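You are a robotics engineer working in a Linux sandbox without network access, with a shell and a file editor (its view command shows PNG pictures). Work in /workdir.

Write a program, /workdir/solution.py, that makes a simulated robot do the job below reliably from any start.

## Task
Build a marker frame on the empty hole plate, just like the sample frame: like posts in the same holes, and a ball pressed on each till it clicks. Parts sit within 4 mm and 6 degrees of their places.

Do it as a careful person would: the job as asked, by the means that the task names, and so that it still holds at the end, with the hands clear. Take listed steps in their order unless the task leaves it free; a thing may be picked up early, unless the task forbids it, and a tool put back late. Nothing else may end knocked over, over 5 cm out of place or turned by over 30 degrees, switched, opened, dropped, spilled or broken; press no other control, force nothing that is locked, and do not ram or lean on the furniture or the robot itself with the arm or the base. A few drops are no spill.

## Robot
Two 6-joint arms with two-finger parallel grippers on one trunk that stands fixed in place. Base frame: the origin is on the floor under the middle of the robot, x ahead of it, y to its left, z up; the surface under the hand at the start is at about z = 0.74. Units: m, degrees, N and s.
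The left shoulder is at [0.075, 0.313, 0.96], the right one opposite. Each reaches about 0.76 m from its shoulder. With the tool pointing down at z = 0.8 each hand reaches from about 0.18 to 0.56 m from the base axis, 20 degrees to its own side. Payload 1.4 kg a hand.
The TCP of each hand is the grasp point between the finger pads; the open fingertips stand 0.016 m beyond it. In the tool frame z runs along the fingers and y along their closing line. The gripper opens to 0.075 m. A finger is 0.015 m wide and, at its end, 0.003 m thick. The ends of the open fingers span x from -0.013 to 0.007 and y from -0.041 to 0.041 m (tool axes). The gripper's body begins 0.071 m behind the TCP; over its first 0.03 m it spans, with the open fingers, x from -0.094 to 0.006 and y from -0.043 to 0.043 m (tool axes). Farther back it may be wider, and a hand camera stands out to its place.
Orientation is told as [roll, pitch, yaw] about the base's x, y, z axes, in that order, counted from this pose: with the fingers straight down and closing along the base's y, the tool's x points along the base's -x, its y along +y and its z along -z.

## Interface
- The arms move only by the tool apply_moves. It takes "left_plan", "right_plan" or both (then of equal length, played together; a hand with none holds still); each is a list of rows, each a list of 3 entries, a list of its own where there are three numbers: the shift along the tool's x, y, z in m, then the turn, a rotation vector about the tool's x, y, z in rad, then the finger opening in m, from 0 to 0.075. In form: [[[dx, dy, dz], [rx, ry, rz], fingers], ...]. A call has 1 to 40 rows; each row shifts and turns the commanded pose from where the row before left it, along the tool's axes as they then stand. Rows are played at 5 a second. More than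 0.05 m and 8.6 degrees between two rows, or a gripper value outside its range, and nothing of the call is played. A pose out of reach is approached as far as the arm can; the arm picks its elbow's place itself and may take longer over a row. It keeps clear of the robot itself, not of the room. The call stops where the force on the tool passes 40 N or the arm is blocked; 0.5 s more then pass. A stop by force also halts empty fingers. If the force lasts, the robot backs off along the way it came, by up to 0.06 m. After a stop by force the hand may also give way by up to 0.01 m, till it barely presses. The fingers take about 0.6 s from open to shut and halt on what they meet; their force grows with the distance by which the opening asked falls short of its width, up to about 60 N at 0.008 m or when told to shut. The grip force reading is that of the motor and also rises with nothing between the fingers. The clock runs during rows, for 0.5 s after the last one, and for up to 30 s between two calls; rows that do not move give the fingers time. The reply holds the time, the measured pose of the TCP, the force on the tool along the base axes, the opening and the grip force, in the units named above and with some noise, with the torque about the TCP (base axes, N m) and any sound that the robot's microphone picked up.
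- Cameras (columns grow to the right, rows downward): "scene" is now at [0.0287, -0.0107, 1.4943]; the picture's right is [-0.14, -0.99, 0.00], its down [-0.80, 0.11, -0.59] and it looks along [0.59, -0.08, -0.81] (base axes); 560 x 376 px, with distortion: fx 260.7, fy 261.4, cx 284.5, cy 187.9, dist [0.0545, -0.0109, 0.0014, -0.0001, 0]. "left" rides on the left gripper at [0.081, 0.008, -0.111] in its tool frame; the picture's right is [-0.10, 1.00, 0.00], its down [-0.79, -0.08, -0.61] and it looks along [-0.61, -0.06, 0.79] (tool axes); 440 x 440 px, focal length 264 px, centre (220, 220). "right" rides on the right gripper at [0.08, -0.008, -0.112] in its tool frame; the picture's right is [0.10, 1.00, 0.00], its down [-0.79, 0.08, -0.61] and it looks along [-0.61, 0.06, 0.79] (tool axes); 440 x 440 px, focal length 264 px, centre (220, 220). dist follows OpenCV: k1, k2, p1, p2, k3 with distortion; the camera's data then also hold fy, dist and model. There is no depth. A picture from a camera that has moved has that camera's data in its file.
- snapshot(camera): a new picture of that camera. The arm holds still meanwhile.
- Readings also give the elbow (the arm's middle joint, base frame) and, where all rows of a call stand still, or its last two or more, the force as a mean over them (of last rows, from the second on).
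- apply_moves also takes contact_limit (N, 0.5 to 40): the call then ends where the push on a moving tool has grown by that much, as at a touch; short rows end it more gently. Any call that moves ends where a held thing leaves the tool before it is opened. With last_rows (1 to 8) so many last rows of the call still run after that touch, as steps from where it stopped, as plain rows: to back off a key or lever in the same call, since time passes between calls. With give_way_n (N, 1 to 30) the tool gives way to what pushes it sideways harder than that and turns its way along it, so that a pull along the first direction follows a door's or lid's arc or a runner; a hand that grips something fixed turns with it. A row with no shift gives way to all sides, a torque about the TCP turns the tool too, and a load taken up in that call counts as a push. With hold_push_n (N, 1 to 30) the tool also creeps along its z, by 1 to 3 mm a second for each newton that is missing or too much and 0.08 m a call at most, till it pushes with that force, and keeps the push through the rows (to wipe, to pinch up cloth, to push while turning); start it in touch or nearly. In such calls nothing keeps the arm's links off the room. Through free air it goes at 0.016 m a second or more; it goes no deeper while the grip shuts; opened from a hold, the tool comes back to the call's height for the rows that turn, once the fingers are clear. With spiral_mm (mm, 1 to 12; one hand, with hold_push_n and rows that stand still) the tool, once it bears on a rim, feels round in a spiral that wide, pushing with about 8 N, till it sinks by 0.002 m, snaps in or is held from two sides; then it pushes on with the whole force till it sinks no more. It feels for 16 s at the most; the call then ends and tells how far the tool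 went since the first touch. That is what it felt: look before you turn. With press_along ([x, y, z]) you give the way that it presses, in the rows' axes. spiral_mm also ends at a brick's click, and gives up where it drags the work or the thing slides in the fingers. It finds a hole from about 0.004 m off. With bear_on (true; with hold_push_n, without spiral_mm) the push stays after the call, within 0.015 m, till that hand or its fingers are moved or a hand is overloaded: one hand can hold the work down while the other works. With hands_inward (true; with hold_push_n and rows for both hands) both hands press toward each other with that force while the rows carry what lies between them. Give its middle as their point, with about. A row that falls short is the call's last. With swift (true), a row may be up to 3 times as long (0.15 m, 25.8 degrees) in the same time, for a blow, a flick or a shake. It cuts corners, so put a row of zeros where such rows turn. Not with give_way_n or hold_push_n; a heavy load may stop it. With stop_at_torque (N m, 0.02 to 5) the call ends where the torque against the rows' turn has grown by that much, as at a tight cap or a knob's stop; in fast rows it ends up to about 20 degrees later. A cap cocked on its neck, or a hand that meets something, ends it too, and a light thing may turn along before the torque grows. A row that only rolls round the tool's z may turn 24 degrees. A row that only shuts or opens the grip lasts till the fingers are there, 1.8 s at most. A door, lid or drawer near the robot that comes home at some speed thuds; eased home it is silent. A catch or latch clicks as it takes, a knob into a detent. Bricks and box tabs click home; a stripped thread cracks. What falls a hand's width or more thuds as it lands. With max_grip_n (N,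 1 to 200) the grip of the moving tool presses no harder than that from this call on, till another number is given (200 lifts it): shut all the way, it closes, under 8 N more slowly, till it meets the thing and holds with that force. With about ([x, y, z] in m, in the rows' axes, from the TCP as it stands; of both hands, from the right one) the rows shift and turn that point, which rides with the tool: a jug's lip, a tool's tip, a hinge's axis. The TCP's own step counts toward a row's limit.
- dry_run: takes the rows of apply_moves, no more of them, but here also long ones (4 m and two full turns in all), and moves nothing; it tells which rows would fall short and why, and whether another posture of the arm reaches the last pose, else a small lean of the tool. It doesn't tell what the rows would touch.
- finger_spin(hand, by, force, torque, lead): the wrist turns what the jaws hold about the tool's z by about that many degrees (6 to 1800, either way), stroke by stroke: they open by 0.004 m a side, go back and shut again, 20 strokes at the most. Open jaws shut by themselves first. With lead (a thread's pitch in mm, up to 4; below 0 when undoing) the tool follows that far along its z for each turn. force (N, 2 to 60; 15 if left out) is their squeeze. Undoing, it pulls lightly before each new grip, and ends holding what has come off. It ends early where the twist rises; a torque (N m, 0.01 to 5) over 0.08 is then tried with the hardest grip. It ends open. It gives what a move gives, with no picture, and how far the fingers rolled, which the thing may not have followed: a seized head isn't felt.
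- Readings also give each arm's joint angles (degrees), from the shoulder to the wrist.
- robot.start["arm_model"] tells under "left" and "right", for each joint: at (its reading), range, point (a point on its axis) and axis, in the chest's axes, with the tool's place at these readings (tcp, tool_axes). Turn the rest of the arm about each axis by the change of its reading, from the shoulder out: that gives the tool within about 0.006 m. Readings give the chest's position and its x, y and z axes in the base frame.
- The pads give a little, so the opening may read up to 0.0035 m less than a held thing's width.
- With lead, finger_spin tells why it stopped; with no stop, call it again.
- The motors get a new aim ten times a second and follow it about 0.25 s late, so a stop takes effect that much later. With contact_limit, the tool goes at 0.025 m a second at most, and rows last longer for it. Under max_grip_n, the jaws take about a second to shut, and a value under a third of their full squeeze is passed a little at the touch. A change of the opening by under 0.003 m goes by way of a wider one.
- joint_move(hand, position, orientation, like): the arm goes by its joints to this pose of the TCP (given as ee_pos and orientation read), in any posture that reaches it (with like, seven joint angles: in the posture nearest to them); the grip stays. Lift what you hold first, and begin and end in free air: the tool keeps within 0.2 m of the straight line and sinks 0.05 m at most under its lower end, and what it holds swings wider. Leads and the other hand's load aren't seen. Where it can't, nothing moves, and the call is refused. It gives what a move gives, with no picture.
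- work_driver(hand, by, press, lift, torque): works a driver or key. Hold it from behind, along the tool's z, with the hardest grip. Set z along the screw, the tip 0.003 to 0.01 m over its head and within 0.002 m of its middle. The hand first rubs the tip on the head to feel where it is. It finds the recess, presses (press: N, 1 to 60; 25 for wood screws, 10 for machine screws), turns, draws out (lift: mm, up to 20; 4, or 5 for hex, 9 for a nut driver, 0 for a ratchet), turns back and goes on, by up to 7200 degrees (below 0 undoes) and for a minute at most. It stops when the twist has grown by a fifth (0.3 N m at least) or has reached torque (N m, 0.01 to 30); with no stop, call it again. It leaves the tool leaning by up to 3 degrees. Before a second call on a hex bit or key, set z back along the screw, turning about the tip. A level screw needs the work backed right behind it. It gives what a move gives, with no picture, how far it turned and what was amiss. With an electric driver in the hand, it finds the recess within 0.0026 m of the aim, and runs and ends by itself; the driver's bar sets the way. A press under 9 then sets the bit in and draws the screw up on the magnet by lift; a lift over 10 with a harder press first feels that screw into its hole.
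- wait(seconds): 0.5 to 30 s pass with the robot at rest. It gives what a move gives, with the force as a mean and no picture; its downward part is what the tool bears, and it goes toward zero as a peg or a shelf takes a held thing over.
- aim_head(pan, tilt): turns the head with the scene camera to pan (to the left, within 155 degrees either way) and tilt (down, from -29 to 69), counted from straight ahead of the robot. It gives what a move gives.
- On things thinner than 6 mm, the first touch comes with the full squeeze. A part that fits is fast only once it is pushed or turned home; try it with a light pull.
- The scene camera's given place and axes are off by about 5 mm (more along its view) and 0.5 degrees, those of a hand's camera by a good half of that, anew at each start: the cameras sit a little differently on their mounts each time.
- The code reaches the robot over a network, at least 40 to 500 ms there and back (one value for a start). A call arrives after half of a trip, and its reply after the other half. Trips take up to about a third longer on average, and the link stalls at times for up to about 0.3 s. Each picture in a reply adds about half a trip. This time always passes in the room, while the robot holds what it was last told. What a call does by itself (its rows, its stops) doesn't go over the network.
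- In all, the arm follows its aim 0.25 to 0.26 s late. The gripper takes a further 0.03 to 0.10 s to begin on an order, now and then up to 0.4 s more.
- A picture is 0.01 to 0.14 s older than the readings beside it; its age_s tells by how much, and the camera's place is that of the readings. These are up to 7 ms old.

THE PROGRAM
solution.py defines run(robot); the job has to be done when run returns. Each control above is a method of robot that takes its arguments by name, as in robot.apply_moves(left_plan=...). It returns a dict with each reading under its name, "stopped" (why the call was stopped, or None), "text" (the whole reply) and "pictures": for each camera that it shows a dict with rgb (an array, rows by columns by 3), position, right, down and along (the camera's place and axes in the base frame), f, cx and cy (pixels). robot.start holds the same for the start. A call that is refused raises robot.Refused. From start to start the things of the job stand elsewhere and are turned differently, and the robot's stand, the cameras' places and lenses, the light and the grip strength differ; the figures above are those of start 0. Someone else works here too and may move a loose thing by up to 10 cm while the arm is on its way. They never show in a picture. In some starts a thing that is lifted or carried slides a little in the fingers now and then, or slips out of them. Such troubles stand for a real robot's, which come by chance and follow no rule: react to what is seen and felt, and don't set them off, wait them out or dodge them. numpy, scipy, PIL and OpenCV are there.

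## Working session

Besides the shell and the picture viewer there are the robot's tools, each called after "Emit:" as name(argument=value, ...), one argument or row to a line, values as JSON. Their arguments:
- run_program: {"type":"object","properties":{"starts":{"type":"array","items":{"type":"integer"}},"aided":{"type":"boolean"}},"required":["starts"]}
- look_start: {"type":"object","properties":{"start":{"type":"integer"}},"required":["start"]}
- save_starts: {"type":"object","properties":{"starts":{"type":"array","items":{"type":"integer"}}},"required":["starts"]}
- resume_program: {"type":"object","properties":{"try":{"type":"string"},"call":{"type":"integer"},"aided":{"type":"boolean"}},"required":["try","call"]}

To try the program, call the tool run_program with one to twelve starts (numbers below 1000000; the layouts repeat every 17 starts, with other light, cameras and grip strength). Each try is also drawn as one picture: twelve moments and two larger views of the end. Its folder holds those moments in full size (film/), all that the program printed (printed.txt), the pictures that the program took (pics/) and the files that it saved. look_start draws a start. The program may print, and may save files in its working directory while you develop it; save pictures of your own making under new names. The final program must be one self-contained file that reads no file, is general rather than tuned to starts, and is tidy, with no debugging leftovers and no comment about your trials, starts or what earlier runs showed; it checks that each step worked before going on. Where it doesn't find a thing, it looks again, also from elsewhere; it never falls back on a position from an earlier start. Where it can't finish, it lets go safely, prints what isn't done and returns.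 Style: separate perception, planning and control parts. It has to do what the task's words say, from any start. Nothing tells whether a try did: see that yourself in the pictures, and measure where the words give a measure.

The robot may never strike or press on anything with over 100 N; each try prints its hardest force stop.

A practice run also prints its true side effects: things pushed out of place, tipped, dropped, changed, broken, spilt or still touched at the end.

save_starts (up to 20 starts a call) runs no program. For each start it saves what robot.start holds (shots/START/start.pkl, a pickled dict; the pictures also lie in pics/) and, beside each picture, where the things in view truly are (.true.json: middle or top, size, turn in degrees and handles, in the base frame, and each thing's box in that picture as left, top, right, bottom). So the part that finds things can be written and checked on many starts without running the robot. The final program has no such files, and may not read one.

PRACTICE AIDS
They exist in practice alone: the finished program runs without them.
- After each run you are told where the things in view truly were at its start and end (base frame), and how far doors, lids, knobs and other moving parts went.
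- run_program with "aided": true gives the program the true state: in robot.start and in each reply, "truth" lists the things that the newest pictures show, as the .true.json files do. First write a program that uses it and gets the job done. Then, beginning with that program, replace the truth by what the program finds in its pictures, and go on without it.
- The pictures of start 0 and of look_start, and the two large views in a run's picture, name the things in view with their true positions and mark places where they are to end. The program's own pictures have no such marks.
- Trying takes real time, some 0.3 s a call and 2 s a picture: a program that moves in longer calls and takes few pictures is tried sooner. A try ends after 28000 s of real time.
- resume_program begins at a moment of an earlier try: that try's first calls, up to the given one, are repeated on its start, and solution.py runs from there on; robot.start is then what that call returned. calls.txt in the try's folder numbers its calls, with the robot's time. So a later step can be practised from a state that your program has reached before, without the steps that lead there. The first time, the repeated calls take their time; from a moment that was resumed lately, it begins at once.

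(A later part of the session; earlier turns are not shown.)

```bash
cd /workdir; sed -n 421,800p src/p2_see.py
```

```text
                   np.array(angles) * DEG)

    return (points, np.broadcast_to(part.axis, points.shape)), rim


def outline(eye, part, viewpoint):
    """The edges of a part as (contrast, points, tangents, a point on their bright side).

    Which edges there are follows from viewpoint, the eye's height along the part's axis.
    """
    kind = part.kind
    whole, flanks = np.linspace(-65, 65, 11), [-70, -56, -42, 42, 56, 70]
    if kind is BALL:
        ray = part.origin - eye
        shrink = kind.radius / norm(ray)
        limb = arc(part.origin - unit(ray) * kind.radius * shrink,
                   kind.radius * np.sqrt(1 - shrink ** 2), *across(unit(ray)),
                   np.arange(40) * 9 * DEG)
        neck = -np.sqrt(kind.radius ** 2 - SOCKET_RADIUS ** 2)
        sides, rim = cylinder_outline(eye, part, -kind.below, neck, SOCKET_RADIUS)
        inner = part.at((neck - kind.below) / 2)
        return [("any", *limb, part.origin), ("dark", *sides, inner),
                ("dark", *rim(-kind.below, viewpoint < -kind.below, whole), inner),
                ("dark", *rim(neck, False, whole[2:-2]), part.at(-2 * kind.below))]
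    sides, rim = cylinder_outline(eye, part, 0, kind.body, kind.radius)
    over, under = viewpoint > kind.body, viewpoint < 0
    pieces = [(*sides, part.middle),
              (*rim(BEVEL, under, flanks if under else whole), part.middle),
              (*rim(kind.body - BEVEL, over, flanks if over else whole), part.middle)]
    return [(kind.colour, *piece) for piece in pieces]


def clear_of_itself(eye, part, contrast, points):
    """Whether points of a ball's outline are not hidden by its own sphere or socket."""
    if part.kind is not BALL:
        return np.ones(len(points), bool)
    offsets = points - part.origin
    if contrast == "any":
        return angle_between(offsets, -part.axis) > 44 * DEG
    rays = unit(points - eye)
    behind = dot(offsets, rays)
    return (behind < -1 * MM) | (norm(offsets - rays * behind[:, None]) > BALL.radius + 1.2 * MM)


def find_edges(view, contrast, pixels, normals, reach):
    """Along each normal: how far off the strongest fitting edge lies, and if there is one."""
    steps = spread(reach + 1.5, 0.25)
    profile = sample(view.contrast[contrast], pixels[:, None] + normals[:, None] * steps[:, None])
    fall = profile[:, :-4] - profile[:, 4:]
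    energy = norm(fall) if contrast == "any" else np.maximum(fall, 0)
    steps = steps[2:-2]
    peak = np.argmax(energy * np.exp(-0.5 * (steps / (reach + 0.5)) ** 2) * (np.abs(steps) <= reach), 1)
    strength = energy[np.arange(len(peak)), peak]
    weight = (np.clip(energy - 0.5 * strength[:, None], 0, None) + 1e-9) \
        * (np.abs(steps - steps[peak][:, None]) <= 1.5)
    found = strength > (0.035 if contrast == "any" else 0.07)
    if contrast == "dark":
        within = pixels + normals * (steps[peak][:, None] - 2)
        found &= sample(view.likeness["dark"], within) > 0.6
    return weight @ steps / weight.sum(1), found


@dataclass(frozen=True)
class Doubt:
    """How far a guess may be off: across, sideways and along its axis, and in two leans."""
    shift: tuple
    lean: tuple


def fit_part(view, guess, doubt, sideways=None, start=None, reaches=(4, 2.5, 1.5)):
    """Fit a part's outline to the picture.  Returns it and the share of edges that agree."""
    sideways = across(guess.axis)[0] if sideways is None else sideways
    forth = unit(np.cross(sideways, guess.axis))
    frame = np.array([forth, np.cross(guess.axis, forth), guess.axis])
    shift, lean = np.array(doubt.shift), np.array(doubt.lean)
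    viewpoint = dot(view.eye - guess.origin, guess.axis)

    def placed(values):
        return Part(guess.kind, guess.origin + (values[:3] * shift) @ frame,
                    unit(guess.axis + (values[3:5] * lean) @ frame[:2]))

    values = np.zeros(6)
    if start is not None:
        values[:3] = frame @ (start.origin - guess.origin) / shift
        values[3:5] = frame[:2] @ start.axis / max(dot(start.axis, guess.axis), 0.3) / lean
    for reach in reaches:
        part = placed(values)
        seen, normals, usable, found = [], [], [], []
        for contrast, points, tangents, inner in outline(view.eye, part, viewpoint):
            pixels = view.project(points)
            normal = unit((view.project(points + 1e-4 * tangents) - pixels)[:, ::-1] * [1, -1])
            normal *= np.sign(dot(normal, pixels - view.project(inner)))[:, None]
            offset, there = find_edges(view, contrast, pixels, normal, reach)
            seen.append(pixels + normal * offset[:, None])
            normals.append(normal)
            found.append(there)
            shown = view.shows(points, 1.2 * MM) & clear_of_itself(view.eye, part, contrast, points)
            usable.append(shown & (there | (contrast != "dark")))
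        seen, normals, usable, found = map(np.concatenate, (seen, normals, usable, found))
        good = usable & found
        if good.sum() < 6:
            return guess, 0.0

        def gaps(trial):
            points = np.vstack([piece[1] for piece in outline(view.eye, placed(trial), viewpoint)])
            fringe = 0.15 * trial[5] - GLOW if guess.kind is BALL else COLOUR_FRINGE + 0.3 * trial[5]
            return dot(view.project(points[good]) - seen[good], normals[good]) - fringe

        def misfit(trial):
            gap = gaps(trial)
            softened = gap / (1 + (gap / (0.35 * reach)) ** 2) ** 0.4
            return np.concatenate([softened / (0.2 * np.sqrt(good.sum() / 8)), trial])

        values = least_squares(misfit, values, diff_step=None, method="lm").x
    return placed(values), np.sum(np.abs(gaps(values)) < 0.7) / usable.sum()


def measure_resting(view, part):
    """Refine a part that stands or lies at a known height; also tells how well it fits."""
    if part.upright:
        fitted, agreement = fit_part(view, part, Doubt((4 * MM, 4 * MM, 3 * MM), (0.1 * DEG, 0.1 * DEG)))
    else:
        fitted, agreement = fit_part(view, part, Doubt((3 * MM, 4 * MM, 4 * MM), (0.1 * DEG, 8 * DEG)),
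                                     unit(np.cross(UP, part.axis)))
    return replace(fitted, origin=view.at_height(fitted.origin, part.origin[Z])), agreement


def pinpoint(far_eye, far_point, near_eye, near_point):
    """The point on the near line of sight that best suits the far one and the height given."""
    far_ray, near_ray = unit(far_point - far_eye), unit(near_point - near_eye)
    slopes = np.r_[np.cross(far_ray, near_ray) / (0.7 * MM), near_ray[Z] / (0.9 * MM)]
    misses = np.r_[np.cross(far_ray, far_point - near_point) / (0.7 * MM), 0]
    return near_point + near_ray * (slopes @ misses) / (slopes @ slopes)


def socket_axis(view, middle, plates, upright_odds):
    """A ball's axis, from where its black socket shows and from the odds that it stands."""
    ray = unit(middle - view.eye)
    plane = np.array(across(ray))
    offsets = grid_of(*[spread(23 * MM, 1 * MM)] * 2)
    points = middle + offsets @ plane
    known = view.shows(points)
    on_ball = norm(offsets) < BALL.radius
    for plate in plates:
        for z in (TABLE_Z, PLATE_Z):
            known &= on_ball | ~covers(plate_middle(plate), PLATE_HALF, view.at_height(points, z), 3 * MM)
    evidence = (sample(view.likeness["dark"], view.project(points)) - 0.5) * known

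    tilt, yaw = grid_of(np.array([30, 45, 60, 73, 85, 100, 120, 145, 170]), np.arange(0, 360, 6)).T * DEG
    tilt, yaw = np.r_[0, tilt], np.r_[0, yaw]
    axes = heading(yaw) * np.sin(tilt)[:, None] + UP * np.cos(tilt)[:, None]
    pointing = -axes @ plane.T
    sine, cosine = norm(pointing)[:, None], (axes @ ray)[:, None]
    along = unit(pointing) @ offsets.T
    aside = (unit(pointing)[:, ::-1] * [1, -1]) @ offsets.T
    bulge = np.abs(cosine) * np.sqrt(np.maximum(SOCKET_RADIUS ** 2 - aside ** 2, 0))
    socket = ((np.abs(aside) < SOCKET_RADIUS) & (along > 10 * MM * sine - bulge)
              & (along < BALL.below * sine + bulge) & (~on_ball | (cosine > 0)))
    scores = socket @ evidence + (30 + 6 * upright_odds) * (tilt == 0) + 22 * np.isclose(tilt, LYING_BALL_TILT)
    return axes[scores.argmax()]


def stud_end_first(view, post):
    """Turn a lying post's axis so that it runs from the broad foot to the thin stud."""
    def stub_width(end, outward):
        sideways = unit(np.cross(outward, end - view.eye))
        along, aside = np.meshgrid(np.linspace(7, 14, 8) * MM, spread(9 * MM, 0.5 * MM))
        points = end + along[..., None] * outward + aside[..., None] * sideways
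        colours = sample(view.contrast["any"], view.project(points))
        ground = np.linspace(colours[:3].mean(0), colours[-3:].mean(0), len(colours))
        return np.mean(np.minimum(norm(colours - ground), 0.15) * (np.abs(aside) < 4.5 * MM))

    top = post.at(post.kind.body)
    if stub_width(post.origin, -post.axis) >= stub_width(top, post.axis):
        return post
    return Part(post.kind, top, -post.axis)


def settle_ball(view, ball, support, plates):
    """Tell from a ball's size and socket what it rests on, and how."""
    middle = fit_part(view, ball, Doubt((15 * MM,) * 3, (0.1 * DEG,) * 2))[0].origin
    floors = np.array([support(point) for point in middle + 12 * MM * heading(np.arange(8) * 45 * DEG)])
    standing, lying = (min(floors + lift - middle[Z], key=abs) for lift in (BALL.below, BALL.radius))
    odds = min((lying / (3.5 * MM)) ** 2, 4) - min((standing / (3.5 * MM)) ** 2, 4)
    axis = socket_axis(view, middle, plates, odds)
    miss = standing if axis[Z] == 1 else lying
    note(None, "settle", middle[Z] / MM, odds, miss / MM)  # dbg
    return Part(BALL, view.at_height(middle, middle[Z] + miss * (abs(miss) < 5 * MM)), axis)


def study_part(view, guess, support, known, plates):
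    """Find a part near a guess in a hand camera's picture, and how it stands or lies."""
    kind = guess.kind
    likeness = likeness_without(view, kind, known)
    floor = (lambda _: guess.origin[Z] - BALL.below) if kind is BALL else support
    seed = spot_part(view, kind, guess.middle, 22 * MM, 1.5 * MM, floor, likeness)[0][1].middle
    options = [(0.0, None)]
    for score, part in spot_part(view, kind, seed, 5 * MM, 0.6 * MM, floor, likeness):
        if score > 0.45:
            if kind is BALL:
                part = settle_ball(view, part, support, plates)
            elif not part.upright:
                part = stud_end_first(view, part)
            part, agreement = measure_resting(view, part)
            note(None, "study", score, agreement, part)  # dbg
            if agreement > 0.35:
                options.append((score + 2 * agreement, part))
    return max(options, key=score_of)[1]


def refit_held(view, guess):
    """The held part as the picture shows it, also if it has slid; None if it is not there."""
    sideways = view.tool.rot[:, Y]
    part, agreement = fit_part(view, guess, Doubt((3 * MM, 1 * MM, 3 * MM), (1 * DEG, 0.5 * DEG)), sideways)
    if agreement < 0.5:
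        slide = unit(np.cross(sideways, guess.origin - view.eye))
        starts = [replace(guess, origin=guess.origin + way * slide) for way in spread(9 * MM, 3 * MM)]
        part, agreement = max((fit_part(view, guess, Doubt((6 * MM, 1 * MM, 6 * MM), (4 * DEG, 0.5 * DEG)),
                                        sideways, start) for start in starts), key=lambda fit: fit[1])
        note(None, "WIDE REFIT", agreement, (part.origin - guess.origin) / MM, angle_between(part.axis, guess.axis) / DEG)  # dbg
    note(None, "refit", agreement)  # dbg
    return part if agreement > 0.3 else None


def find_post(view, guess, reach):
    """A post in its hole, which may lean a little; None if it does not show there."""
    post, agreement = fit_part(view, guess, Doubt((reach, reach, 0.05 * MM), (1.5 * DEG, 1.5 * DEG)))
    note(None, "post", agreement, (post.at(post.kind.body) - guess.at(post.kind.body)) / MM)  # dbg
    return post if agreement > 0.25 else None


def colour_cover(view, part):
    """The share of a post's body or a ball that shows its colour; NaN if it is hidden."""
    ray = unit(part.middle - view.eye)
    sideways = unit(np.cross(part.axis, ray)) * part.kind.radius
    lengthwise = np.cross(ray, sideways) if part.kind is BALL else part.axis * part.kind.body / 2
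    pattern = grid_of(np.linspace(-0.7, 0.7, 7), [-0.4, 0, 0.4])
    points = part.middle + pattern @ np.array([lengthwise, sideways])
    shown = view.shows(points)
    if shown.mean() < 0.6:
        return np.nan
    return sample(view.likeness[part.kind.colour], view.project(points[shown])).mean()


def read_pattern(view, plate):
    """The kind of post in each hole of a finished frame."""
    pattern = {}
    for hole in range(len(HOLES)):
        scores = [colour_cover(view, seated(kind, plate, hole))
                  * colour_cover(view, seated(BALL, plate, hole, kind)) for kind in POSTS]
        if np.nan_to_num(scores).max() > 0.12:
            pattern[hole] = POSTS[np.nanargmax(scores)]
    return pattern


def find_loose_parts(view, support, known, plates, clutter):
    """The posts and balls that stand or lie about on the table, other than those known."""
    ground = view.likeness["green"] + view.likeness["beige"]
    ring = heading(np.arange(16) * 22.5 * DEG) * 24 * MM
    marks = np.array([plate.place(CORNER_MARK) for plate in plates])
    parts = []
    for kind in (*POSTS, BALL):
        for score, part in spot_parts(view, kind, support, known):
            behind = view.at_height(part.middle, TABLE_Z)
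            on_plate = any(covers(plate_middle(plate), PLATE_HALF, point)
                           for plate in plates for point in (behind, part.middle))
            if (score > (0.55 if kind is BALL else 0.45)
                    and (on_plate or sample(ground, view.project(part.middle + ring)).mean() > 0.3)
                    and norm(marks - view.at_height(part.middle, PLATE_Z)).min() > 13 * MM
                    and not any(covers(pose, half, behind, 4 * MM) for pose, half in clutter)):
                parts.append(part)
    return parts


def find_fingertip(view, sign):
    """The pixel of one fingertip in front of the plain table, or None."""
    tip = FINGER_TIP * [1, sign, 1] + [0, sign * view.opening / 2, 0]
    expected, root = view.project(view.tool.place(np.array([tip, tip + np.array([-5.5, 3 * sign, -20]) * MM])))
    forth = unit(expected - root)
    aside = forth[::-1] * [-1, 1]
    along, side = np.arange(-32, 24, 0.25), np.arange(-22, 22, 0.25)
    patch = sample(view.rgb, expected + along[:, None, None] * forth + side[:, None] * aside)[..., 1]
    finger, table = np.percentile(patch, 3), np.median(patch[-40:])
    labels = cv2.connectedComponents((patch < (finger + table) / 2).astype(np.uint8))[1]
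    if table < 0.6 or not labels[0].any():
        return None
    rows, columns = np.nonzero(labels == np.bincount(labels[0][labels[0] > 0]).argmax())
    end = rows > rows.max() - 12
    if not 140 < end.sum() < 330 or rows.max() > len(along) - 16:
        return None
    return (expected + forth * (along[0] + 0.25 * (rows[end].mean() + 5))
            + aside * (side[0] + 0.25 * columns[end].mean()))


def camera_shift(view):
    """How far a hand's camera sits from its given place (tool frame), by the fingertips."""
    pixels = [find_fingertip(view, sign) for sign in (-1, 1)]
    if any(pixel is None for pixel in pixels):
        return None
    rays = view.rays(np.array(pixels)) @ view.tool.rot
    span = np.array([0, view.opening + 2 * FINGER_TIP[Y], 0])
    depths = np.linalg.lstsq(np.stack([-rays[0], rays[1]], 1), span, rcond=None)[0]
    tips = rays * depths[:, None]
    shift = FINGER_TIP * [1, 0, 1] - tips.mean(0) - view.tool.inverse().place(view.eye)
    return shift if norm(tips[1] - tips[0] - span) < 1 * MM and norm(shift) < 14 * MM else None


# =============================================================================
# Perception: the arms' true poses
# =============================================================================

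class Calibration:
    """A Kalman filter over both arms' errors and the plate's place, fed by plate sights."""
    SIGHT_NOISE = np.diag(np.repeat([0.6 * MM, 0.12 * DEG], 3) ** 2)

    def __init__(self):
        size = len(ArmModel.SPREAD)
        self.slots = {side: slice(i * size, (i + 1) * size) for i, side in enumerate(SIDES.values())}
        self.state = np.concatenate([ArmModel.typical(side).values for side in self.slots] + [np.zeros(3)])
        self.covariance = np.diag(np.concatenate([ArmModel.SPREAD] * 2 + [np.ones(3)]) ** 2)
        self.models = {}
        self._publish()

    def _publish(self):
        self.models = {side: ArmModel(side, self.state[slot].copy()) for side, slot in self.slots.items()}

    @staticmethod
    def _plate_of(state):
        return level_pose(state[-3], state[-2], PLATE_Z, state[-1])

    @property
    def plate(self):
        return self._plate_of(self.state)

    def place_plate(self, pose, shift=10 * MM, swing=1.5 * DEG):
        """Start afresh from a rough pose of the plate."""
        self.state[-3:] = pose.pos[X], pose.pos[Y], pose.yaw
        self.covariance[-3:, :] = self.covariance[:, -3:] = 0
        self.loosen_plate(shift, swing)

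    def loosen_plate(self, shift, swing):
        self.covariance[-3:, -3:] += np.diag([shift, shift, swing]) ** 2

    def learn(self, side, q, tool, sight):
        """Take in a sight of the plate, made with joints q while the tool was thought at tool."""
        plate_in_tool = tool.inverse() @ sight.pose

        def misfit(state):
            seen = ArmModel(side, state[self.slots[side]]).pose(q) @ plate_in_tool
            plate = self._plate_of(state)
            return np.concatenate([seen.pos - plate.pos, turn_vector(seen.rot @ plate.rot.T)])

        def slopes(state):
            here = misfit(state)
            return here, np.array([misfit(state + step) - here for step in 1e-6 * np.eye(len(state))]).T / 1e-6

        noise = sight.covariance + self.SIGHT_NOISE
        error, slope = slopes(self.state)
        if error @ np.linalg.solve(slope @ self.covariance @ slope.T + noise, error) > 30:
            self.loosen_plate(30 * MM, 10 * DEG)
        state = self.state
        for _ in range(2):
            gain = self.covariance @ slope.T @ np.linalg.inv(slope @ self.covariance @ slope.T + noise)
            state = self.state - gain @ (error + slope @ (self.state - state))
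            error, slope = slopes(state)
        keep = np.eye(len(state)) - gain @ slope
        self.covariance = keep @ self.covariance @ keep.T + gain @ noise @ gain.T
        self.state = state
        self._publish()
```

```bash
cd /workdir; cat src/p3_plan.py src/p3b_choice.py
```

```text
# =============================================================================
# Planning: what is where, and room for the hand
# =============================================================================

@dataclass(frozen=True, eq=False)
class Block:
    """Something in the way: a rounded rectangle, from the floor up to its pose."""
    pose: Pose
    half: np.ndarray
    radius: float = 0.0

    @classmethod
    def around(cls, part):
        radius = part.kind.radius
        low, high = part.at(radius - part.kind.below), part.at(part.kind.above - radius)
        middle, run = (low + high) / 2, high - low
        pose = level_pose(*middle[:2], max(low[Z], high[Z]) + radius, np.arctan2(run[Y], run[X]))
        return cls(pose, np.array([norm(run[:2]) / 2, 0]), radius)

    def gaps(self, points):
        local = (points - self.pose.pos) @ self.pose.rot
        x, y = np.abs(local[..., X]) - self.half[X], np.abs(local[..., Y]) - self.half[Y]
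        beside = np.hypot(np.maximum(x, 0), np.maximum(y, 0)) - self.radius
        above = local[..., Z]
        return np.where(np.minimum(beside, above) > 0, np.hypot(beside, above), np.maximum(beside, above))


TABLE = Block(level_pose(0.57, 0, TABLE_Z, 0), np.array([0.5, 0.7]))
BACK_WALL = Block(level_pose(1.45, 0, 2, 0), np.array([0.5, 1.0]))


def least_gaps(blocks, poses, points):
    """For each pose and block, how near these points of the tool come to it."""
    placed = poses.place_all(points)
    reach = norm(points).max() + 0.05
    gaps = [block.gaps(placed).min(-1) if block.gaps(poses.pos).min() < reach
            else np.full(poses.pos.shape[:-1], 0.05) for block in blocks]
    return np.stack(gaps, -1)


@lru_cache
def hand_points(opening):
    """Points on the skin of the fingers, the gripper's body and its camera."""
    half = []
    for z in np.array([16, 8, 1, -6, -16, -26, -37, -48, -60]) * MM:
        far, thickness = np.interp(z, FINGER_Z, FINGER_FAR_X), np.interp(z, FINGER_Z, FINGER_THICKNESS)
        xs = np.linspace(far, FINGER_NEAR_X, 2 + int((FINGER_NEAR_X - far) / (14 * MM)))
        half.append(grid_of(xs, opening / 2 + np.array([0, thickness]), [z]))
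    half.append(grid_of(np.linspace(-94, 6, 7), [8, 26, 44], [-71]) * MM)
    half.append(grid_of([-94, 6], [8, 26, 44], [-90, -115, -145]) * MM)
    half.append(grid_of([30, 50], [8], [-135]) * MM)
    half.append(grid_of([62, 81, 100], [9, 27], [-130, -105]) * MM)
    half = np.vstack(half)
    return np.vstack([half, half * [1, -1, 1]])


def part_points(part):
    """Points on the skin of a part."""
    first, second = across(part.axis)
    ring = np.array([first, second, -first, -second]) * part.kind.radius
    heights = np.linspace(-part.kind.below, part.kind.body, 5)
    return (part.origin + heights[:, None, None] * part.axis + ring).reshape(-1, 3)


@dataclass(frozen=True)
class Slot:
    """One part of the frame: a post in a hole, or the ball on that post."""
    kind: Kind
    hole: int
    post: Kind

    def __str__(self):
        return f"{self.kind.name} at {HOLE_NAMES[self.hole]}"

    def on(self, plate):
        return seated(self.kind, plate, self.hole, self.post)

    @property
    def base(self):
        return Slot(self.post, self.hole, self.post)


@dataclass(frozen=True)
class Layout:
    """Where everything on the table is."""
    plate: Pose
    sample: Pose
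    slots: tuple
    filled: frozenset = frozenset()
    loose: tuple = ()
    holders: tuple = ()
    clutter: tuple = ()

    @property
    def plates(self):
        return self.plate, self.sample

    @property
    def missing(self):
        return [slot for slot in self.slots if slot not in self.filled]

    def mounted(self, but=None):
        return ([slot.on(self.sample) for slot in self.slots]
                + [slot.on(self.plate) for slot in self.filled if slot != but])

    def slabs(self):
        return ([Block(plate_middle(plate), PLATE_HALF) for plate in self.plates]
                + [Block(holder, HOLDER_HALF) for holder in self.holders])

    def blocks(self, but=None):
        """Everything that is in the way, but for one loose part or filled slot."""
        parts = [part for part in self.loose if part is not but] + self.mounted(but)
        return [TABLE, BACK_WALL, *self.slabs(), *(Block(*patch) for patch in self.clutter),
                *map(Block.around, parts)]

    def support(self, point):
        """The height of what a part at this place rests on."""
        return max([TABLE_Z] + [slab.pose.pos[Z] for slab in self.slabs() if covers(slab.pose, slab.half, point)])


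# =============================================================================
# Planning: grips and stances
# =============================================================================

SPINS = np.arange(0, 360, 10) * DEG
CAMERA_IN_TOOL = np.array([81, 0, -111]) * MM
LOOK_LIFT = 75 * MM
IMPOSSIBLE = 1000.0


def pick_opening(kind):
    return 2 * kind.radius + 20 * MM


def grip_on(kind, tilt, lying, skew=0.0):
    """A part in the tool frame, held so that the tool leans by tilt when it is upright."""
    axis = np.array([-np.sin(tilt) * np.cos(skew), np.sin(skew), -np.cos(tilt) * np.cos(skew)])
    if kind is BALL:
        return Part(kind, np.array([1.5, 0, 8.5] if lying else [-1, 0, 4]) * MM, axis)
    pad = np.array([3.5, 0, 13] if lying else [2, 0, 10]) * MM
    inset = 6 * MM if lying else min(kind.body / 2 - 1 * MM, 16 * MM)
    return Part(kind, pad - axis * (kind.body - inset), axis)


@lru_cache
def grips_for(kind, lying):
    if not lying:
        return [grip_on(kind, tilt * DEG, False) for tilt in (*range(-10, 35, 5), *range(33, 61, 3))]
    skews = (0, -25, 25, -50, 50) if kind is BALL else (0,)
    return [grip_on(kind, tilt * DEG, True, skew * DEG)
            for skew in skews for tilt in range(-120, 131, 20 if skew else 10)]


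def tilt_of(grip):
    return np.arctan2(-grip.axis[X], -grip.axis[Z])


def tool_poses(grip, part, spins):
    """The tool poses that put the gripped part where part is, at these spins about its axis."""
    upright = tool_rotation(tilt_of(grip), 0.0)
    upright = turn_between(upright @ grip.axis, UP) @ upright
    rot = turn_between(UP, part.axis) @ turn_about(Z, spins) @ upright
    return Pose(rot, part.origin - rot @ grip.origin)


@dataclass(frozen=True)
class Stance:
    cost: float
    spin: float


def best_stance(model, grip, part, blocks, spins=SPINS):
    """The spin about a part's axis that gives the hand most ease, room and sight."""
    poses = tool_poses(grip, part, spins)
    q = model.joints(poses)
    possible = in_range(q) & in_range(model.joints(poses.shifted(LOOK_LIFT * UP)), 3 * DEG)
    possible &= poses.rot[:, Z, Z] < -0.4
    if not possible.any():
        return Stance(IMPOSSIBLE, 0.0)
    poses, q, spins = poses[possible], q[possible], spins[possible]
    gaps = least_gaps(blocks, poses, hand_points(pick_opening(part.kind)))
    wanted = np.array([18 * MM if block.radius else 10 * MM for block in blocks])
    crowding = np.sum((np.maximum(wanted - gaps, 0) / (5 * MM)) ** 2, -1)
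    crowding[np.any(gaps < wanted / 7, -1)] = IMPOSSIBLE
    sight_lines = np.linspace([grip.tip, grip.origin], [CAMERA_IN_TOOL] * 2, 14)[2:].reshape(-1, 3)
    parts = [block for block in blocks if block.radius] or [BACK_WALL]
    hidden = 2 * ramp(least_gaps(parts, poses, sight_lines).min(-1), 9 * MM, 2 * MM)
    strain = ((q[:, 5] / (80 * DEG)) ** 2 + ((q[:, 4] - np.pi / 2) / (45 * DEG)) ** 2
              + 1.5 * ramp(q[:, 2], 55 * DEG, 34 * DEG) + 30 * poses.rot[:, Z, Y] ** 2)
    costs = crowding + hidden + strain
    return Stance(min(costs.min(), IMPOSSIBLE), spins[costs.argmin()])


def nearest_pose(grip, part, tool):
    """The tool pose that puts the gripped part where part is, turning least from tool."""
    rot = turn_between(tool.rot @ grip.axis, part.axis) @ tool.rot
    return Pose(rot, part.origin - rot @ grip.origin)


def level_grip(grip, part, tool):
    """The same for a lying part, with the turn about the upright alone."""
    axis = tool.rot @ grip.axis
    rot = turn_about(Z, np.arctan2(np.cross(axis, part.axis)[Z], dot(axis[:2], part.axis[:2]))) @ tool.rot
    return Pose(rot, part.origin - rot @ grip.origin)


# =============================================================================
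# Planning: paths
# =============================================================================

ROW_STEP, ROW_TURN = 22 * MM, 5 * DEG


def straight(start, end, step=ROW_STEP):
    """Poses on the straight way from start to end, without start."""
    swing = turn_vector(end.rot @ start.rot.T)
    count = int(np.ceil(max(norm(end.pos - start.pos) / step, norm(swing) / ROW_TURN, 1)))
    shares = np.linspace(0, 1, count + 1)[1:, None]
    return Pose(turn(shares * swing) @ start.rot, start.pos + shares * (end.pos - start.pos))


def sweep(model, start, end):
    """Joint angles on the way from one pose to another, slowing toward the end."""
    first, last = model.joints(start), model.joints(end)
    rows = max(norm(end.pos - start.pos) / ROW_STEP, np.abs(last - first).max() / ROW_TURN)
    shares = np.linspace(0, 1, int(1.15 * rows) + 3)[1:, None]
    return first + (1 - (1 - shares) ** 1.5) * (last - first)


def route(model, start, end, blocks, points):
    """Joint angles that rise, cross and sink from start to end, as low as leaves room."""
    best = (-np.inf, None)
    for level in np.arange(min(start.pos[Z], end.pos[Z]), 1.0, 10 * MM):
        first, last = (pose.shifted(max(level - pose.pos[Z], 0) * UP) for pose in (start, end))
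        crossing = sweep(model, first, last)
        path = [model.joints(straight(start, first))] if level > start.pos[Z] else []
        path += [crossing] + ([model.joints(straight(last, end, 15 * MM))] if level > end.pos[Z] else [])
        path = np.vstack(path)
        if not in_range(path, 6 * DEG).all():
            continue
        halfway = (crossing + np.vstack([model.joints(first), crossing[:-1]])) / 2
        gap = least_gaps(blocks, model.pose(np.vstack([crossing, halfway])), points).min()
        if gap > best[0]:
            best = (gap, path)
        if gap > 22 * MM:
            break
    return best[1]


def park_pose(side):
    """Where a hand hides nothing from the head camera."""
    return Pose(tool_rotation(0.0, 20 * DEG * side), np.array([0.27, 0.42 * side, 0.96]))


def search_poses(side):
    """Poses from which a hand's camera sweeps its half of the table."""
    return [Pose(tool_rotation(tilt * DEG, side * yaw * DEG), np.array([x, side * y, 0.95]))
            for x, y, tilt, yaw in ((0.26, 0.36, -15, 10), (0.26, 0.24, -15, -40), (0.32, 0.08, -10, -25),
                                    (0.46, 0.12, 10, -25), (0.46, 0.3, 10, 0))]


def viewing_postures(model, plate, blocks, count):
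    """Joint angles, as unlike each other as may be, from which the camera sees the plate well."""
    tilt, swing, distance, aside = grid_of(np.array([0, 15, 30, 40]) * DEG, spread(50 * DEG, 25 * DEG),
                                           [0.24, 0.29, 0.34, 0.4, 0.46], spread(20 * DEG, 20 * DEG)).T
    yaw = bearing(model.side, plate.pos) + swing
    slant = np.minimum(tilt + 18 * DEG, np.maximum(45 * DEG, tilt + 15 * DEG))
    eye = plate.pos + distance[:, None] * (np.cos(slant)[:, None] * UP
                                           - np.sin(slant)[:, None] * heading(yaw + aside))
    rot = tool_rotation(tilt, yaw)
    poses = Pose(rot, eye - rot @ CAMERA_IN_TOOL)
    q = model.joints(poses)
    usable = in_range(q) & (least_gaps(blocks, poses, hand_points(FULL_OPENING)).min(-1) > 30 * MM)
    usable &= poses.pos[:, X] > 0.25
    q, blur = q[usable], (distance / np.cos(slant))[usable]
    if not len(q):
        return q
    q = q[blur <= max(0.49, np.sort(blur)[:3 * count].max())]
    traits = q * [3, 1.5, 1, 1.5, 1.5, 1]
    chosen = [norm(traits - traits.mean(0)).argmin()]
    while len(chosen) < min(count, len(q)):
        chosen.append(norm(traits[:, None] - traits[chosen]).min(1).argmax())
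    return q[chosen[:1] + sorted(chosen[1:], key=lambda index: q[index, 5])]
# =============================================================================
# Planning: which part goes next, and where
# =============================================================================

RELAY_COST = 14.0
EASY_REACH = 0.69
LONGEST_PULL = 42 * MM


@dataclass(frozen=True, eq=False)
class Move:
    """A part, how an arm grips it, and the slot that it is meant for.

    A move that is not direct only puts the part down where it can be gripped better.
    """
    cost: float
    side: int
    part: Part
    grip: Part
    spin: float
    slot: Slot
    direct: bool


@dataclass(frozen=True, eq=False)
class Trouble:
    """A place where a step has failed, and with which arm and grip."""
    place: np.ndarray
    side: int
    grip: Part


def wariness(troubles, side, grip, part):
    """The cost of trying again what has failed; another grip or arm costs less."""
    return sum(9 + (trouble.side == side) * (3 + 6 * (angle_between(trouble.grip.axis, grip.axis) < 11 * DEG))
               for trouble in troubles if norm(trouble.place - part.origin) < 15 * MM)


def can_stand_up(grip):
    """Whether the hand keeps clear of the table when it holds the lying part upright."""
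    return -42 * DEG < tilt_of(grip) < 52 * DEG and abs(grip.axis[Y]) < 0.2


def relay_cost(grip, part):
    if part.upright or can_stand_up(grip):
        return RELAY_COST + (tilt_of(grip) / (45 * DEG)) ** 2
    return 2 * RELAY_COST + 25 * grip.axis[Y] ** 2


def mount_stance(model, grip, slot, layout):
    """Mounting is surest with the camera looking down on the plate at a slant."""
    stance = best_stance(model, grip, slot.on(layout.plate), layout.blocks(slot.base))
    tilt = tilt_of(grip) / DEG
    return replace(stance, cost=stance.cost + ((tilt - 12) / 18) ** 2 + 2 * max(tilt - 48, 0))


def choose_move(models, layout, slots, troubles):
    """The next move toward filling these slots, or None if no part for them can be gripped.

    Parts are shared out among the slots first.  Then goes the part that is easy
    to take and whose slot would be hardest to reach once the others are filled.
    """
    @lru_cache(maxsize=None)
    def picks(part):
        blocks = layout.blocks(part)
        return [(side, grip, best_stance(model, grip, part, blocks))
                for side, model in models.items() for grip in grips_for(part.kind, not part.upright)]

    @lru_cache(maxsize=None)
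    def mounting(side, grip, slot):
        return (mount_stance(models[side], grip, slot, layout).cost
                + wariness(troubles, side, grip, slot.on(layout.plate)))

    def best_move(part, slot):
        easiest = min(mounting(side, grip, slot) for side in models for grip in grips_for(slot.kind, False))
        moves = []
        for side, grip, stance in picks(part):
            relay = direct = relay_cost(grip, part) + easiest
            if stance.cost < IMPOSSIBLE and (part.upright or part.kind is not BALL):
                direct = min(mounting(side, grip, slot), relay)
            cost = stance.cost + wariness(troubles, side, grip, part) + direct
            moves.append(Move(cost, side, part, grip, stance.spin, slot, direct < relay))
        return min(moves, key=lambda move: move.cost)

    chosen = []
    for kind in (*POSTS, BALL):
        table = [[best_move(part, slot) for slot in slots if slot.kind is kind]
                 for part in layout.loose if part.kind is kind]
        if table:
            pairs = zip(*linear_sum_assignment([[move.cost for move in row] for row in table]))
            chosen += [table[row][column] for row, column in pairs]

    def urgency(move):
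        if not move.direct:
            return -0.3 * move.cost
        crowded = replace(layout, filled=layout.filled | set(slots) - {move.slot})
        now, later = (mount_stance(models[move.side], move.grip, move.slot, state).cost
                      for state in (layout, crowded))
        return min(later - now, 30) - 0.3 * (move.cost - now)

    return max((move for move in chosen if move.cost < IMPOSSIBLE), key=urgency, default=None)


def free_places(layout, count):
    """Well spaced places on the table with much room, in easy reach of both arms."""
    places = grid_of(np.arange(0.26, 0.66, 0.02), spread(0.4, 0.02), [TABLE_Z])
    room = np.min([block.gaps(places) for block in layout.blocks() if block is not TABLE], axis=0)
    merit = np.minimum(room, 70 * MM) - 0.1 * norm(places - [0.38, 0, TABLE_Z])
    chosen = []
    for place in places[np.argsort(-merit)]:
        if len(chosen) < count and all(norm(place - other) > 70 * MM for other in chosen):
            chosen.append(place)
    return chosen


def ways_to_rest(kind, place):
    """A part standing at a place on the table, then lying there in many directions."""
    tilt = LYING_BALL_TILT if kind is BALL else 90 * DEG
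    axes = heading(np.arange(0, 360, 30) * DEG) * np.sin(tilt) + UP * np.cos(tilt)
    return ([Part(kind, place + kind.below * UP)]
            + [Part(kind, place + kind.radius * UP - axis * kind.body / 2, axis) for axis in axes])


def choose_spot(models, side, held, layout, slot):
    """How to put the held part down so that it is easiest to go on from there: (part, spin)."""
    blocks = layout.blocks()
    options = {False: [], True: []}    # for a standing and a lying part: (cost to go on, model, grip)
    for model in models.values():
        options[False] += [(mount_stance(model, grip, slot, layout).cost, model, grip)
                           for grip in grips_for(held.kind, False)]
        options[True] += [(RELAY_COST + (tilt_of(grip) / (45 * DEG)) ** 2, model, grip)
                          for grip in grips_for(held.kind, True) if can_stand_up(grip)]
    easiest = sorted(options[False], key=lambda option: option[0])[:8]
    options = {False: [(cost - easiest[0][0], *rest) for cost, *rest in easiest], True: options[True]}

    best = (3 * IMPOSSIBLE, None, None)
    parts = [part for place in free_places(layout, 14) for part in ways_to_rest(held.kind, place)]
    for part in sorted(parts, key=lambda part: not part.upright):
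        if not part.upright and best[0] < RELAY_COST:
            break
        stance = best_stance(models[side], held, part, blocks)
        if stance.cost < min(best[0], IMPOSSIBLE):
            cost = stance.cost + min(later + best_stance(model, grip, part, blocks).cost
                                     for later, model, grip in options[not part.upright])
            best = min(best, (cost, part, stance.spin), key=lambda option: option[0])
    return best[1:]


def choose_pull(layout, longest):
    """A short free shift of the plate, if that is needed to bring all holes within reach."""
    def farthest(shift):
        places = layout.plate.place(HOLES[[slot.hole for slot in layout.missing]]) + shift
        return np.min([norm((places - shoulder_of(side))[:, :2]) for side in SIDES.values()], axis=0).max()

    if farthest(0.0) < EASY_REACH or longest < 10 * MM:
        return None
    corners = grid_of(np.linspace(-1, 1, 21), np.linspace(-1, 1, 15), [0]) * [*PLATE_HALF, 0] - 15 * MM * UP
    footprint = plate_middle(layout.plate).place(corners)
    others = replace(layout, plate=layout.sample, filled=frozenset()).blocks()[1:]
    shifts = [length * heading(angle) for length in np.linspace(0.4, 1, 4) * longest
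              for angle in np.arange(120, 241, 15) * DEG]
    free = [shift for shift in shifts if min(block.gaps(footprint + shift).min() for block in others) > 6 * MM]
    return min(free, key=farthest, default=None)


def pulls_straight(layout, slot, shift):
    """Whether a pull at this slot's post shifts the plate without turning it much."""
    return norm(np.cross(slot.on(layout.plate).origin - plate_middle(layout.plate).pos, unit(shift))) < 40 * MM
```

```bash
cd /workdir; cat src/p4_ctrl.py; sed -n 1,200p src/p5_job.py
```

```text
# =============================================================================
# Control
# =============================================================================

class Setback(Exception):
    """A step did not work; the job has to look again and go on from there."""


JOINTS = np.arange(6)
SHOULDER_JOINT, WRIST_PITCH, WRIST_YAW = 1, 3, 4
STIFFNESS = np.array([80.0, 80.0, 80.0, 10.0, 10.0, 10.0])
PAD_GIVE = 1.7 * MM


class Arm:
    """One arm with its gripper and camera.  Poses given to it are true ones.

    Its joints are soft and stick.  Long moves therefore lead each joint by its
    friction, and fine ones are made of short pulses; both learn as they go.
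    """

    def __init__(self, robot, name, calibration):
        self.robot, self.name, self.side = robot, name, SIDES[name]
        self.calibration = calibration
        self.friction = np.ones(6)
        self.stiction = np.array([[0, 0.15, 0, 0.35, 0.3, 0],          # going back
                                  [0, 0.4, 0, 0.35, 0.3, 0]]) * DEG      # going forth
        self.opening, self.clicked = FULL_OPENING, False
        self.held = self.errand = None    # the part in the fingers (tool frame), and its slot
        self._read(robot.start)
        self.aim, self.aim_known = forward(self.q, self.side), False
        self.picture = robot.start["pictures"][name]
        self.table = table_colour(self.picture["rgb"])
        self.given_camera = self.camera = forward(self.q, self.side).inverse() @ camera_pose(self.picture)

    @property
    def model(self):
        return self.calibration.models[self.side]

    @property
    def pose(self):
        return self.model.pose(self.q)

    def _read(self, reply):
        rot = Rotation.from_euler("xyz", reply[self.name + "_orientation"], degrees=True).as_matrix()
        pose = Pose(rot @ TOOL_DOWN, np.array(reply[self.name + "_ee_pos"]))
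        angles = np.delete(reply[self.name + "_joint angles"], 2) * DEG
        self.q = blend(angles, 0.04 * DEG, pose, 0.04 * DEG, self.side)
        self.width = reply[self.name + "_opening"]
        self.force = np.array(reply[self.name + "_force"])  # dbg
        self.clicked |= "snap" in (reply.get("heard") or "")
        self.reply = reply

    def look(self):
        self.picture = self.robot.snapshot(camera=self.name)["pictures"][self.name]
        pose = camera_pose(self.picture) @ self.given_camera.inverse()
        self.q = blend(self.q, 0.08 * DEG, pose, 0.04 * DEG, self.side)
        return self.view()

    def view(self):
        """The last picture, placed by what is now known of the arm."""
        return View(self.picture, self.pose @ self.camera, self.table, self.pose, self.width)

    def holds(self, kind):
        return abs(self.width + PAD_GIVE - 2 * kind.radius) < 2.5 * MM

    def anchor(self):
        """Make the commanded pose known again by commanding one outright."""
        pose = forward(self.lead(self.q), self.side)
        angles = Rotation.from_matrix(pose.rot @ TOOL_DOWN).as_euler("xyz", degrees=True)
        try:
            self._read(self.robot.joint_move(hand=self.name, position=pose.pos.tolist(),
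                                             orientation=angles.tolist(),
                                             like=self.reply[self.name + "_joint angles"]))
        except self.robot.Refused as refusal:
            print(f"the {self.name} arm goes on from its last aim: {refusal}")
        else:
            self.aim, self.aim_known = pose, True

    def play(self, aims, opening=None):
        """Command these joint angles, one row each.  Returns whether all were played."""
        if not self.aim_known:
            self.anchor()
        self.opening = self.opening if opening is None else opening
        rows, poses, last = [], [], self.aim
        for aim in np.clip(aims, JOINT_RANGE[0] - 7 * DEG, JOINT_RANGE[1] + 5 * DEG):
            goal = forward(aim, self.side)
            size = max(norm(goal.pos - last.pos) / (49 * MM), norm(turn_vector(last.rot.T @ goal.rot)) / (8.5 * DEG))
            for left in range(int(size) + 1, 0, -1):
                shift = np.round((goal.pos - last.pos) @ last.rot / left, 4)
                swing = np.round(turn_vector(last.rot.T @ goal.rot) / left, 4)
                last = last @ Pose(turn(swing), shift)
                rows.append([shift.tolist(), swing.tolist(), float(self.opening)])
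                poses.append(last)
        for first in range(0, len(rows), 40):
            self._read(self.robot.apply_moves(**{self.name + "_plan": rows[first:first + 40]}))
            self.aim = poses[:first + 40][-1]
            if self.reply["stopped"] or "out of reach" in self.reply["text"]:
                self.aim, self.aim_known = forward(self.q, self.side), False
                note(self, "STOPPED", self.reply["stopped"], self.reply["text"][:200].replace("\n", " "))  # dbg
                return False
        return True

    def lead(self, q, way=0):
        """The aims with which joints at q go back (-1), rest (0) or go forth (1)."""
        back, forth = sliding_lag(q)
        return q + (forth - back) / 2 + way * self.friction * (forth + back) / 2

    def follow(self, path, opening=None, learn=True):
        """Move through these joint angles."""
        steps = np.diff(np.vstack([self.q, path]), axis=0)
        way = np.clip(steps / (0.08 * DEG), -1, 1)
        aims = self.lead(path, way)
        if not self.play(np.vstack([aims, aims[-1], aims[-1], self.lead(path[-1])]), opening):
            raise Setback(f"the {self.name} arm was stopped: {self.reply['stopped'] or 'out of reach'}")
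        if learn and np.any(np.abs(path[-1] - self.q) > np.array([1, 1, 1.5, 2, 2, 2]) * DEG):
            note(self, "OFF", (path[-1] - self.q) / DEG)  # dbg
            self.aim_known = False
        elif learn and len(path) > 3:
            sure = np.abs(way[-3:].mean(0)) > 0.99
            self.friction += 0.2 * sure * np.clip((path[-1] - self.q) / (aims[-1] - path[-1] + 1e-9), -0.4, 0.4)

    def go_straight(self, pose, opening=None, step=12 * MM, learn=True):
        path = self.model.joints(straight(self.pose, pose, step))
        if not in_range(path, 6 * DEG).all():
            raise Setback(f"the {self.name} arm does not reach")
        self.follow(path, opening, learn)

    def rise(self, height, step=12 * MM):
        """Go straight up, as far as the arm reaches."""
        path = self.model.joints(straight(self.pose, self.pose.shifted(height * UP), step))
        path = path[np.logical_and.accumulate(in_range(path, 8 * DEG))]
        if len(path):
            self.follow(path, learn=False)

    def travel(self, pose, blocks, opening=None):
        points = hand_points(self.opening if self.held is None else 2 * self.held.kind.radius)
        if self.held is not None:
            points = np.vstack([points, part_points(self.held)])
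        path = route(self.model, self.pose, pose, blocks, points)
        if path is None:
            raise Setback(f"the {self.name} arm finds no way")
        self.follow(path, opening)

    def nudge(self, change, pulse, rows, learn=True):
        """Shift some joints a little, by a pulse past their friction that lasts so many rows."""
        start, way = self.q, np.sign(change)
        going = (way > 0).astype(int), JOINTS
        push = self.lead(start, way) + way * (self.stiction[going] + pulse)
        self.play([self.lead(start)] + [push] * rows + [self.lead(start + change)])
        if learn and np.any((way == 0) & (np.abs(self.q - start) > np.array([1, 1, 1.5, 3, 3, 3]) * 0.3 * DEG)):
            note(self, "CREEP", (self.q - start) / DEG)  # dbg
            self.aim_known = False
        elif learn:
            short = pulse * (1 - (self.q - start) / (change + 1e-9))
            self.stiction[going] += np.clip(0.5 * short, -0.3 * DEG, 0.3 * DEG)

    def course(self, point, place):
        """What takes a point of the tool to a place, by shoulder and wrist alone.

        Returns the joints' changes and the way that the point goes with each.
        """
        slopes = jacobian(self.q, self.side, point)[:3]
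        used = [SHOULDER_JOINT, WRIST_PITCH, WRIST_YAW]
        change = np.zeros(6)
        change[used] = np.linalg.solve(slopes[:, used], place - self.pose.place(point))
        return change, change * norm(slopes.T)

    def dip(self, point, way, learn=True):
        """Swing the arm from the shoulder, so that a point of the tool goes this far down."""
        lever = norm(jacobian(self.q, self.side, point)[:3, SHOULDER_JOINT])
        change = (JOINTS == SHOULDER_JOINT) * way / lever
        self.nudge(change, np.abs(change) / 0.9, 3, learn)

    def steer(self, point, place, heights, tolerance):
        """Bring a point of the tool to where a dip, between the two heights long, ends at place.

        Returns whether it was there already.
        """
        for attempt in range(4):
            change, ways = self.course(point, place)
            height = ways[SHOULDER_JOINT]
            astray = (np.abs(ways) > tolerance) & (JOINTS != SHOULDER_JOINT)
            note(self, "steer", ways[[1, 3, 4]] / MM)  # dbg
            if not heights[0] < height < heights[1] + 8 * MM * astray.any():
                self.dip(point, height - np.mean(heights))
            elif astray.any():
                change = np.clip(change, -2 * DEG, 2 * DEG) * astray
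                self.nudge(change, 2.3 * DEG * np.abs(change / DEG) ** 0.75, 1)
            else:
                return attempt == 0
        return False

    def rest(self, opening=None):
        """Stay where the arm is, without pushing."""
        self.play([self.lead(self.q)] * 2, opening)

    def push(self, point, force):
        """Bear for a moment with this force at a point of the tool."""
        give = jacobian(self.q, self.side, point)[:3].T @ force / STIFFNESS
        aim = self.lead(self.q, np.clip(give / (0.3 * DEG), -1, 1) * (STIFFNESS > 20)) + give
        self.play([self.q + 0.6 * (aim - self.q), aim, aim, aim])

    def drag(self, shift):
        """Pull what the fingers hold along the table, making up for the joints' give."""
        most = np.array([5, 3, 3, 14, 10, 5]) * DEG
        end = self.pose.shifted(shift - 1 * MM * UP)
        aim = self.lead(self.q)
        for goal in [*self.model.joints(straight(self.pose, end, 4 * MM)), self.model.joints(end)]:
            aim = goal + np.clip(aim - self.q, -most, most) - 0.3 * (goal - self.q)
            self.play([aim, aim])
            note(self, "drag", (self.pose.pos - end.pos) / MM, (aim - self.q) / DEG, self.force)  # dbg
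        self.rest()


# =============================================================================
# The job: keeping track of the table
# =============================================================================

HEAD_AIMS = ((0, 55), (15, 60), (-15, 60), (0, 45))


def same_place(first, second, shift, swing):
    return (norm(first.pos - second.pos) < shift
            and norm(turn_vector(first.rot @ second.rot.T)) < swing)


def same_part(first, second, shift):
    return first.kind is second.kind and norm((first.middle - second.middle)[:2]) < shift


class Scout:
    """Looks with the head and the hands, and keeps the layout up to date."""

    def __init__(self, robot):
        self.robot = robot
        self.calibration = Calibration()
        self.arms = {side: Arm(robot, name, self.calibration) for name, side in SIDES.items()}
        self.head_shift = np.zeros(3)
        self.layout, self.prepared = None, False
        self.studied = []    # loose parts as a hand's camera has seen them
        self.ghosts = []     # what the head takes for parts, though a hand's camera saw none

    def update(self, **changes):
        self.layout = replace(self.layout, **changes)

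    def park(self, arm):
        arm.travel(park_pose(arm.side), [TABLE] if self.layout is None else self.layout.blocks())
        arm.anchor()

    def head_view(self):
        picture = self.robot.snapshot(camera="scene")["pictures"]["scene"]
        return View(picture, camera_pose(picture).shifted(self.head_shift), table_colour(picture["rgb"]))

    def read_task(self):
        """Find the empty plate and the sample, and read the sample until two looks agree."""
        earlier = []
        for pan, tilt in HEAD_AIMS:
            self.robot.aim_head(pan=pan, tilt=tilt)
            for _ in range(2):
                view = self.head_view()
                plates = sorted(((plate, read_pattern(view, plate)) for plate in find_plates(view)),
                                key=lambda found: len(found[1]))
                if len(plates) < 2 or not plates[1][1]:
                    continue
                (plate, _), (model, pattern) = plates
                if pattern in earlier:
                    slots = tuple(Slot(kind, hole, post) for hole, post in pattern.items() for kind in (post, BALL))
                    self.layout = Layout(plate, model, slots)
                    self.calibration.place_plate(plate)
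                    return
                earlier.append(pattern)
        raise Setback("the plate and the sample frame were not both found")

    def survey(self):
        """Take stock with the head camera.  Returns the plate as it shows there, or None."""
        view = self.head_view()
        found, seen = find_plates(view), [None, None]
        gaps = np.array([[norm(new.pos - old.pos) for new in found] for old in self.layout.plates])
        for old, new in zip(*linear_sum_assignment(gaps)):
            if gaps[old, new] < 0.15:
                seen[old] = found[new]
        plate, model = (new or old for new, old in zip(seen, self.layout.plates))
        self.update(plate=plate, sample=model, holders=tuple(find_holders(view)),
                    clutter=tuple(find_bulky_things(view)))
        self.note_loose(self.studied + [part for part in self.loose_parts(view)
                                        if not any(same_part(part, ghost, 6 * MM) for ghost in self.ghosts)])
        note(None, "survey", len(found), *self.layout.loose)  # dbg
        self.update(plate=self.calibration.plate)
        return seen[0]

    def follow_plate(self):
        """Survey, and start afresh from there if the plate has been moved.  Returns whether it has."""
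        seen = self.survey()
        if seen is None or same_place(seen, self.layout.plate, 7 * MM, 4 * DEG):
            return False
        note(None, "PLATE MOVED", (seen.pos - self.layout.plate.pos) / MM, (seen.yaw - self.layout.plate.yaw) / DEG)  # dbg
        self.calibration.place_plate(seen, 5 * MM)
        self.update(plate=self.calibration.plate)
        return True

    def loose_parts(self, view):
        layout = self.layout
        return find_loose_parts(view, layout.support, layout.mounted(), layout.plates, layout.clutter)

    def note_loose(self, parts):
        """Keep these as the loose parts; of two at one place, the first."""
        kept = []
        for part in parts:
            if not any(same_part(part, other, 16 * MM) for other in kept):
                kept.append(part)
        self.update(loose=tuple(kept))

    def replace_part(self, old, new):
        """Forget a loose part, or learn of one, or both."""
        self.studied = [part for part in (new, *self.studied) if part is not None and part is not old]
        self.note_loose(self.studied + [part for part in self.layout.loose if part is not old])

    def find_camera(self, arm):
        """Find how the hand's camera sits on its mount, from where it sees the fingertips."""
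        shifts = []
        for yaw in (0, -20, -35, 15, -50):
            pose = Pose(tool_rotation(0.0, arm.side * yaw * DEG), np.array([0.3, 0.38 * arm.side, 0.9]))
            arm.travel(pose, self.layout.blocks(), FULL_OPENING)
            arm.look()
            arm.table = table_colour(arm.picture["rgb"])
            shift = camera_shift(arm.view())
            note(arm, "shift", None if shift is None else shift / MM)  # dbg
            if shift is not None:
                if any(norm(shift - other) < 1 * MM for other in shifts):
                    shifts = [shift]
                    break
                shifts.append(shift)
        if shifts:
            arm.camera = arm.given_camera.shifted(np.median(shifts, axis=0))

    def sight_plate(self, arm, least_rings, rough=False):
        """Look at the plate and learn from it.  Returns it as this arm now sees it, or None."""
        view = arm.look()
        sight = None if rough else track_plate(view, self.layout.plate, least_rings)
        sight = sight or locate_plate(view, self.layout.plate, max(least_rings, 4))
        if sight is None:
            note(arm, "plate not seen")  # dbg
            return None
        note(arm, "plate", sight.rings, (sight.pose.pos - self.calibration.plate.pos) / MM, turn_vector(sight.pose.rot @ self.calibration.plate.rot.T) / DEG)  # dbg
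        self.calibration.learn(arm.side, arm.q, view.tool, sight)
        self.update(plate=self.calibration.plate)
        return arm.pose @ view.tool.inverse() @ sight.pose

    def tour(self, arm, count):
        """Take the arm through postures from which it sees the plate, stopping at each."""
        for q in viewing_postures(arm.model, self.layout.plate, self.layout.blocks(), count):
            arm.travel(arm.model.pose(q), self.layout.blocks())
            yield
        self.park(arm)

    def calibrate(self, arm):
        """Learn the arm's errors from the plate; returns whether it was seen often enough."""
        sights = 0
        for _ in self.tour(arm, 6):
            sights += self.sight_plate(arm, 6, rough=sights < 3) is not None
        return sights >= 4

    def prepare(self):
        """Read the task, then calibrate the arms on a plate that stays in its place meanwhile."""
        for arm in self.arms.values():
            self.park(arm)
        self.read_task()
        before = self.survey() or self.layout.plate
        for arm in self.arms.values():
            self.find_camera(arm)
            self.park(arm)
        waiting = list(self.arms.values())
        for _ in range(3):
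            waiting = [arm for arm in waiting if not self.calibrate(arm)]
            after = self.survey() or before
            if same_place(before, after, 5 * MM, 3 * DEG):
                self.head_shift += self.layout.plate.pos - after.pos
                after = self.layout.plate
                if not waiting:
                    break
            else:
                waiting = waiting or list(self.arms.values())
                self.calibration.place_plate(after)
                self.update(plate=after)
            before = after
        note(None, "head shift", self.head_shift / MM)  # dbg
        self.prepared = True

    def search(self):
        """Look for loose parts all over the table with the hands' cameras."""
        note(None, "SEARCH")  # dbg
        found = []
        for arm in self.arms.values():
            for pose in search_poses(arm.side):
                arm.travel(pose, self.layout.blocks(), FULL_OPENING)
                found += self.loose_parts(arm.look())
            self.park(arm)
        found.sort(key=lambda part: not part.upright)
        self.note_loose(self.studied + found)
        self.studied, self.ghosts = list(self.layout.loose), []
        self.follow_plate()

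    def inspect(self):
        """Look at the frame from several sides, and note which parts are in their places.

        A ball that is there but has not clicked counts as a loose one.
        """
        covers_seen = []
        for arm in self.arms.values():
            for _ in self.tour(arm, 2):
                plate = self.sight_plate(arm, 3)
                if plate is not None:
                    covers_seen.append([colour_cover(arm.view(), slot.on(plate)) for slot in self.layout.slots])
        for slot, shares in zip(self.layout.slots, np.transpose(covers_seen)):
```

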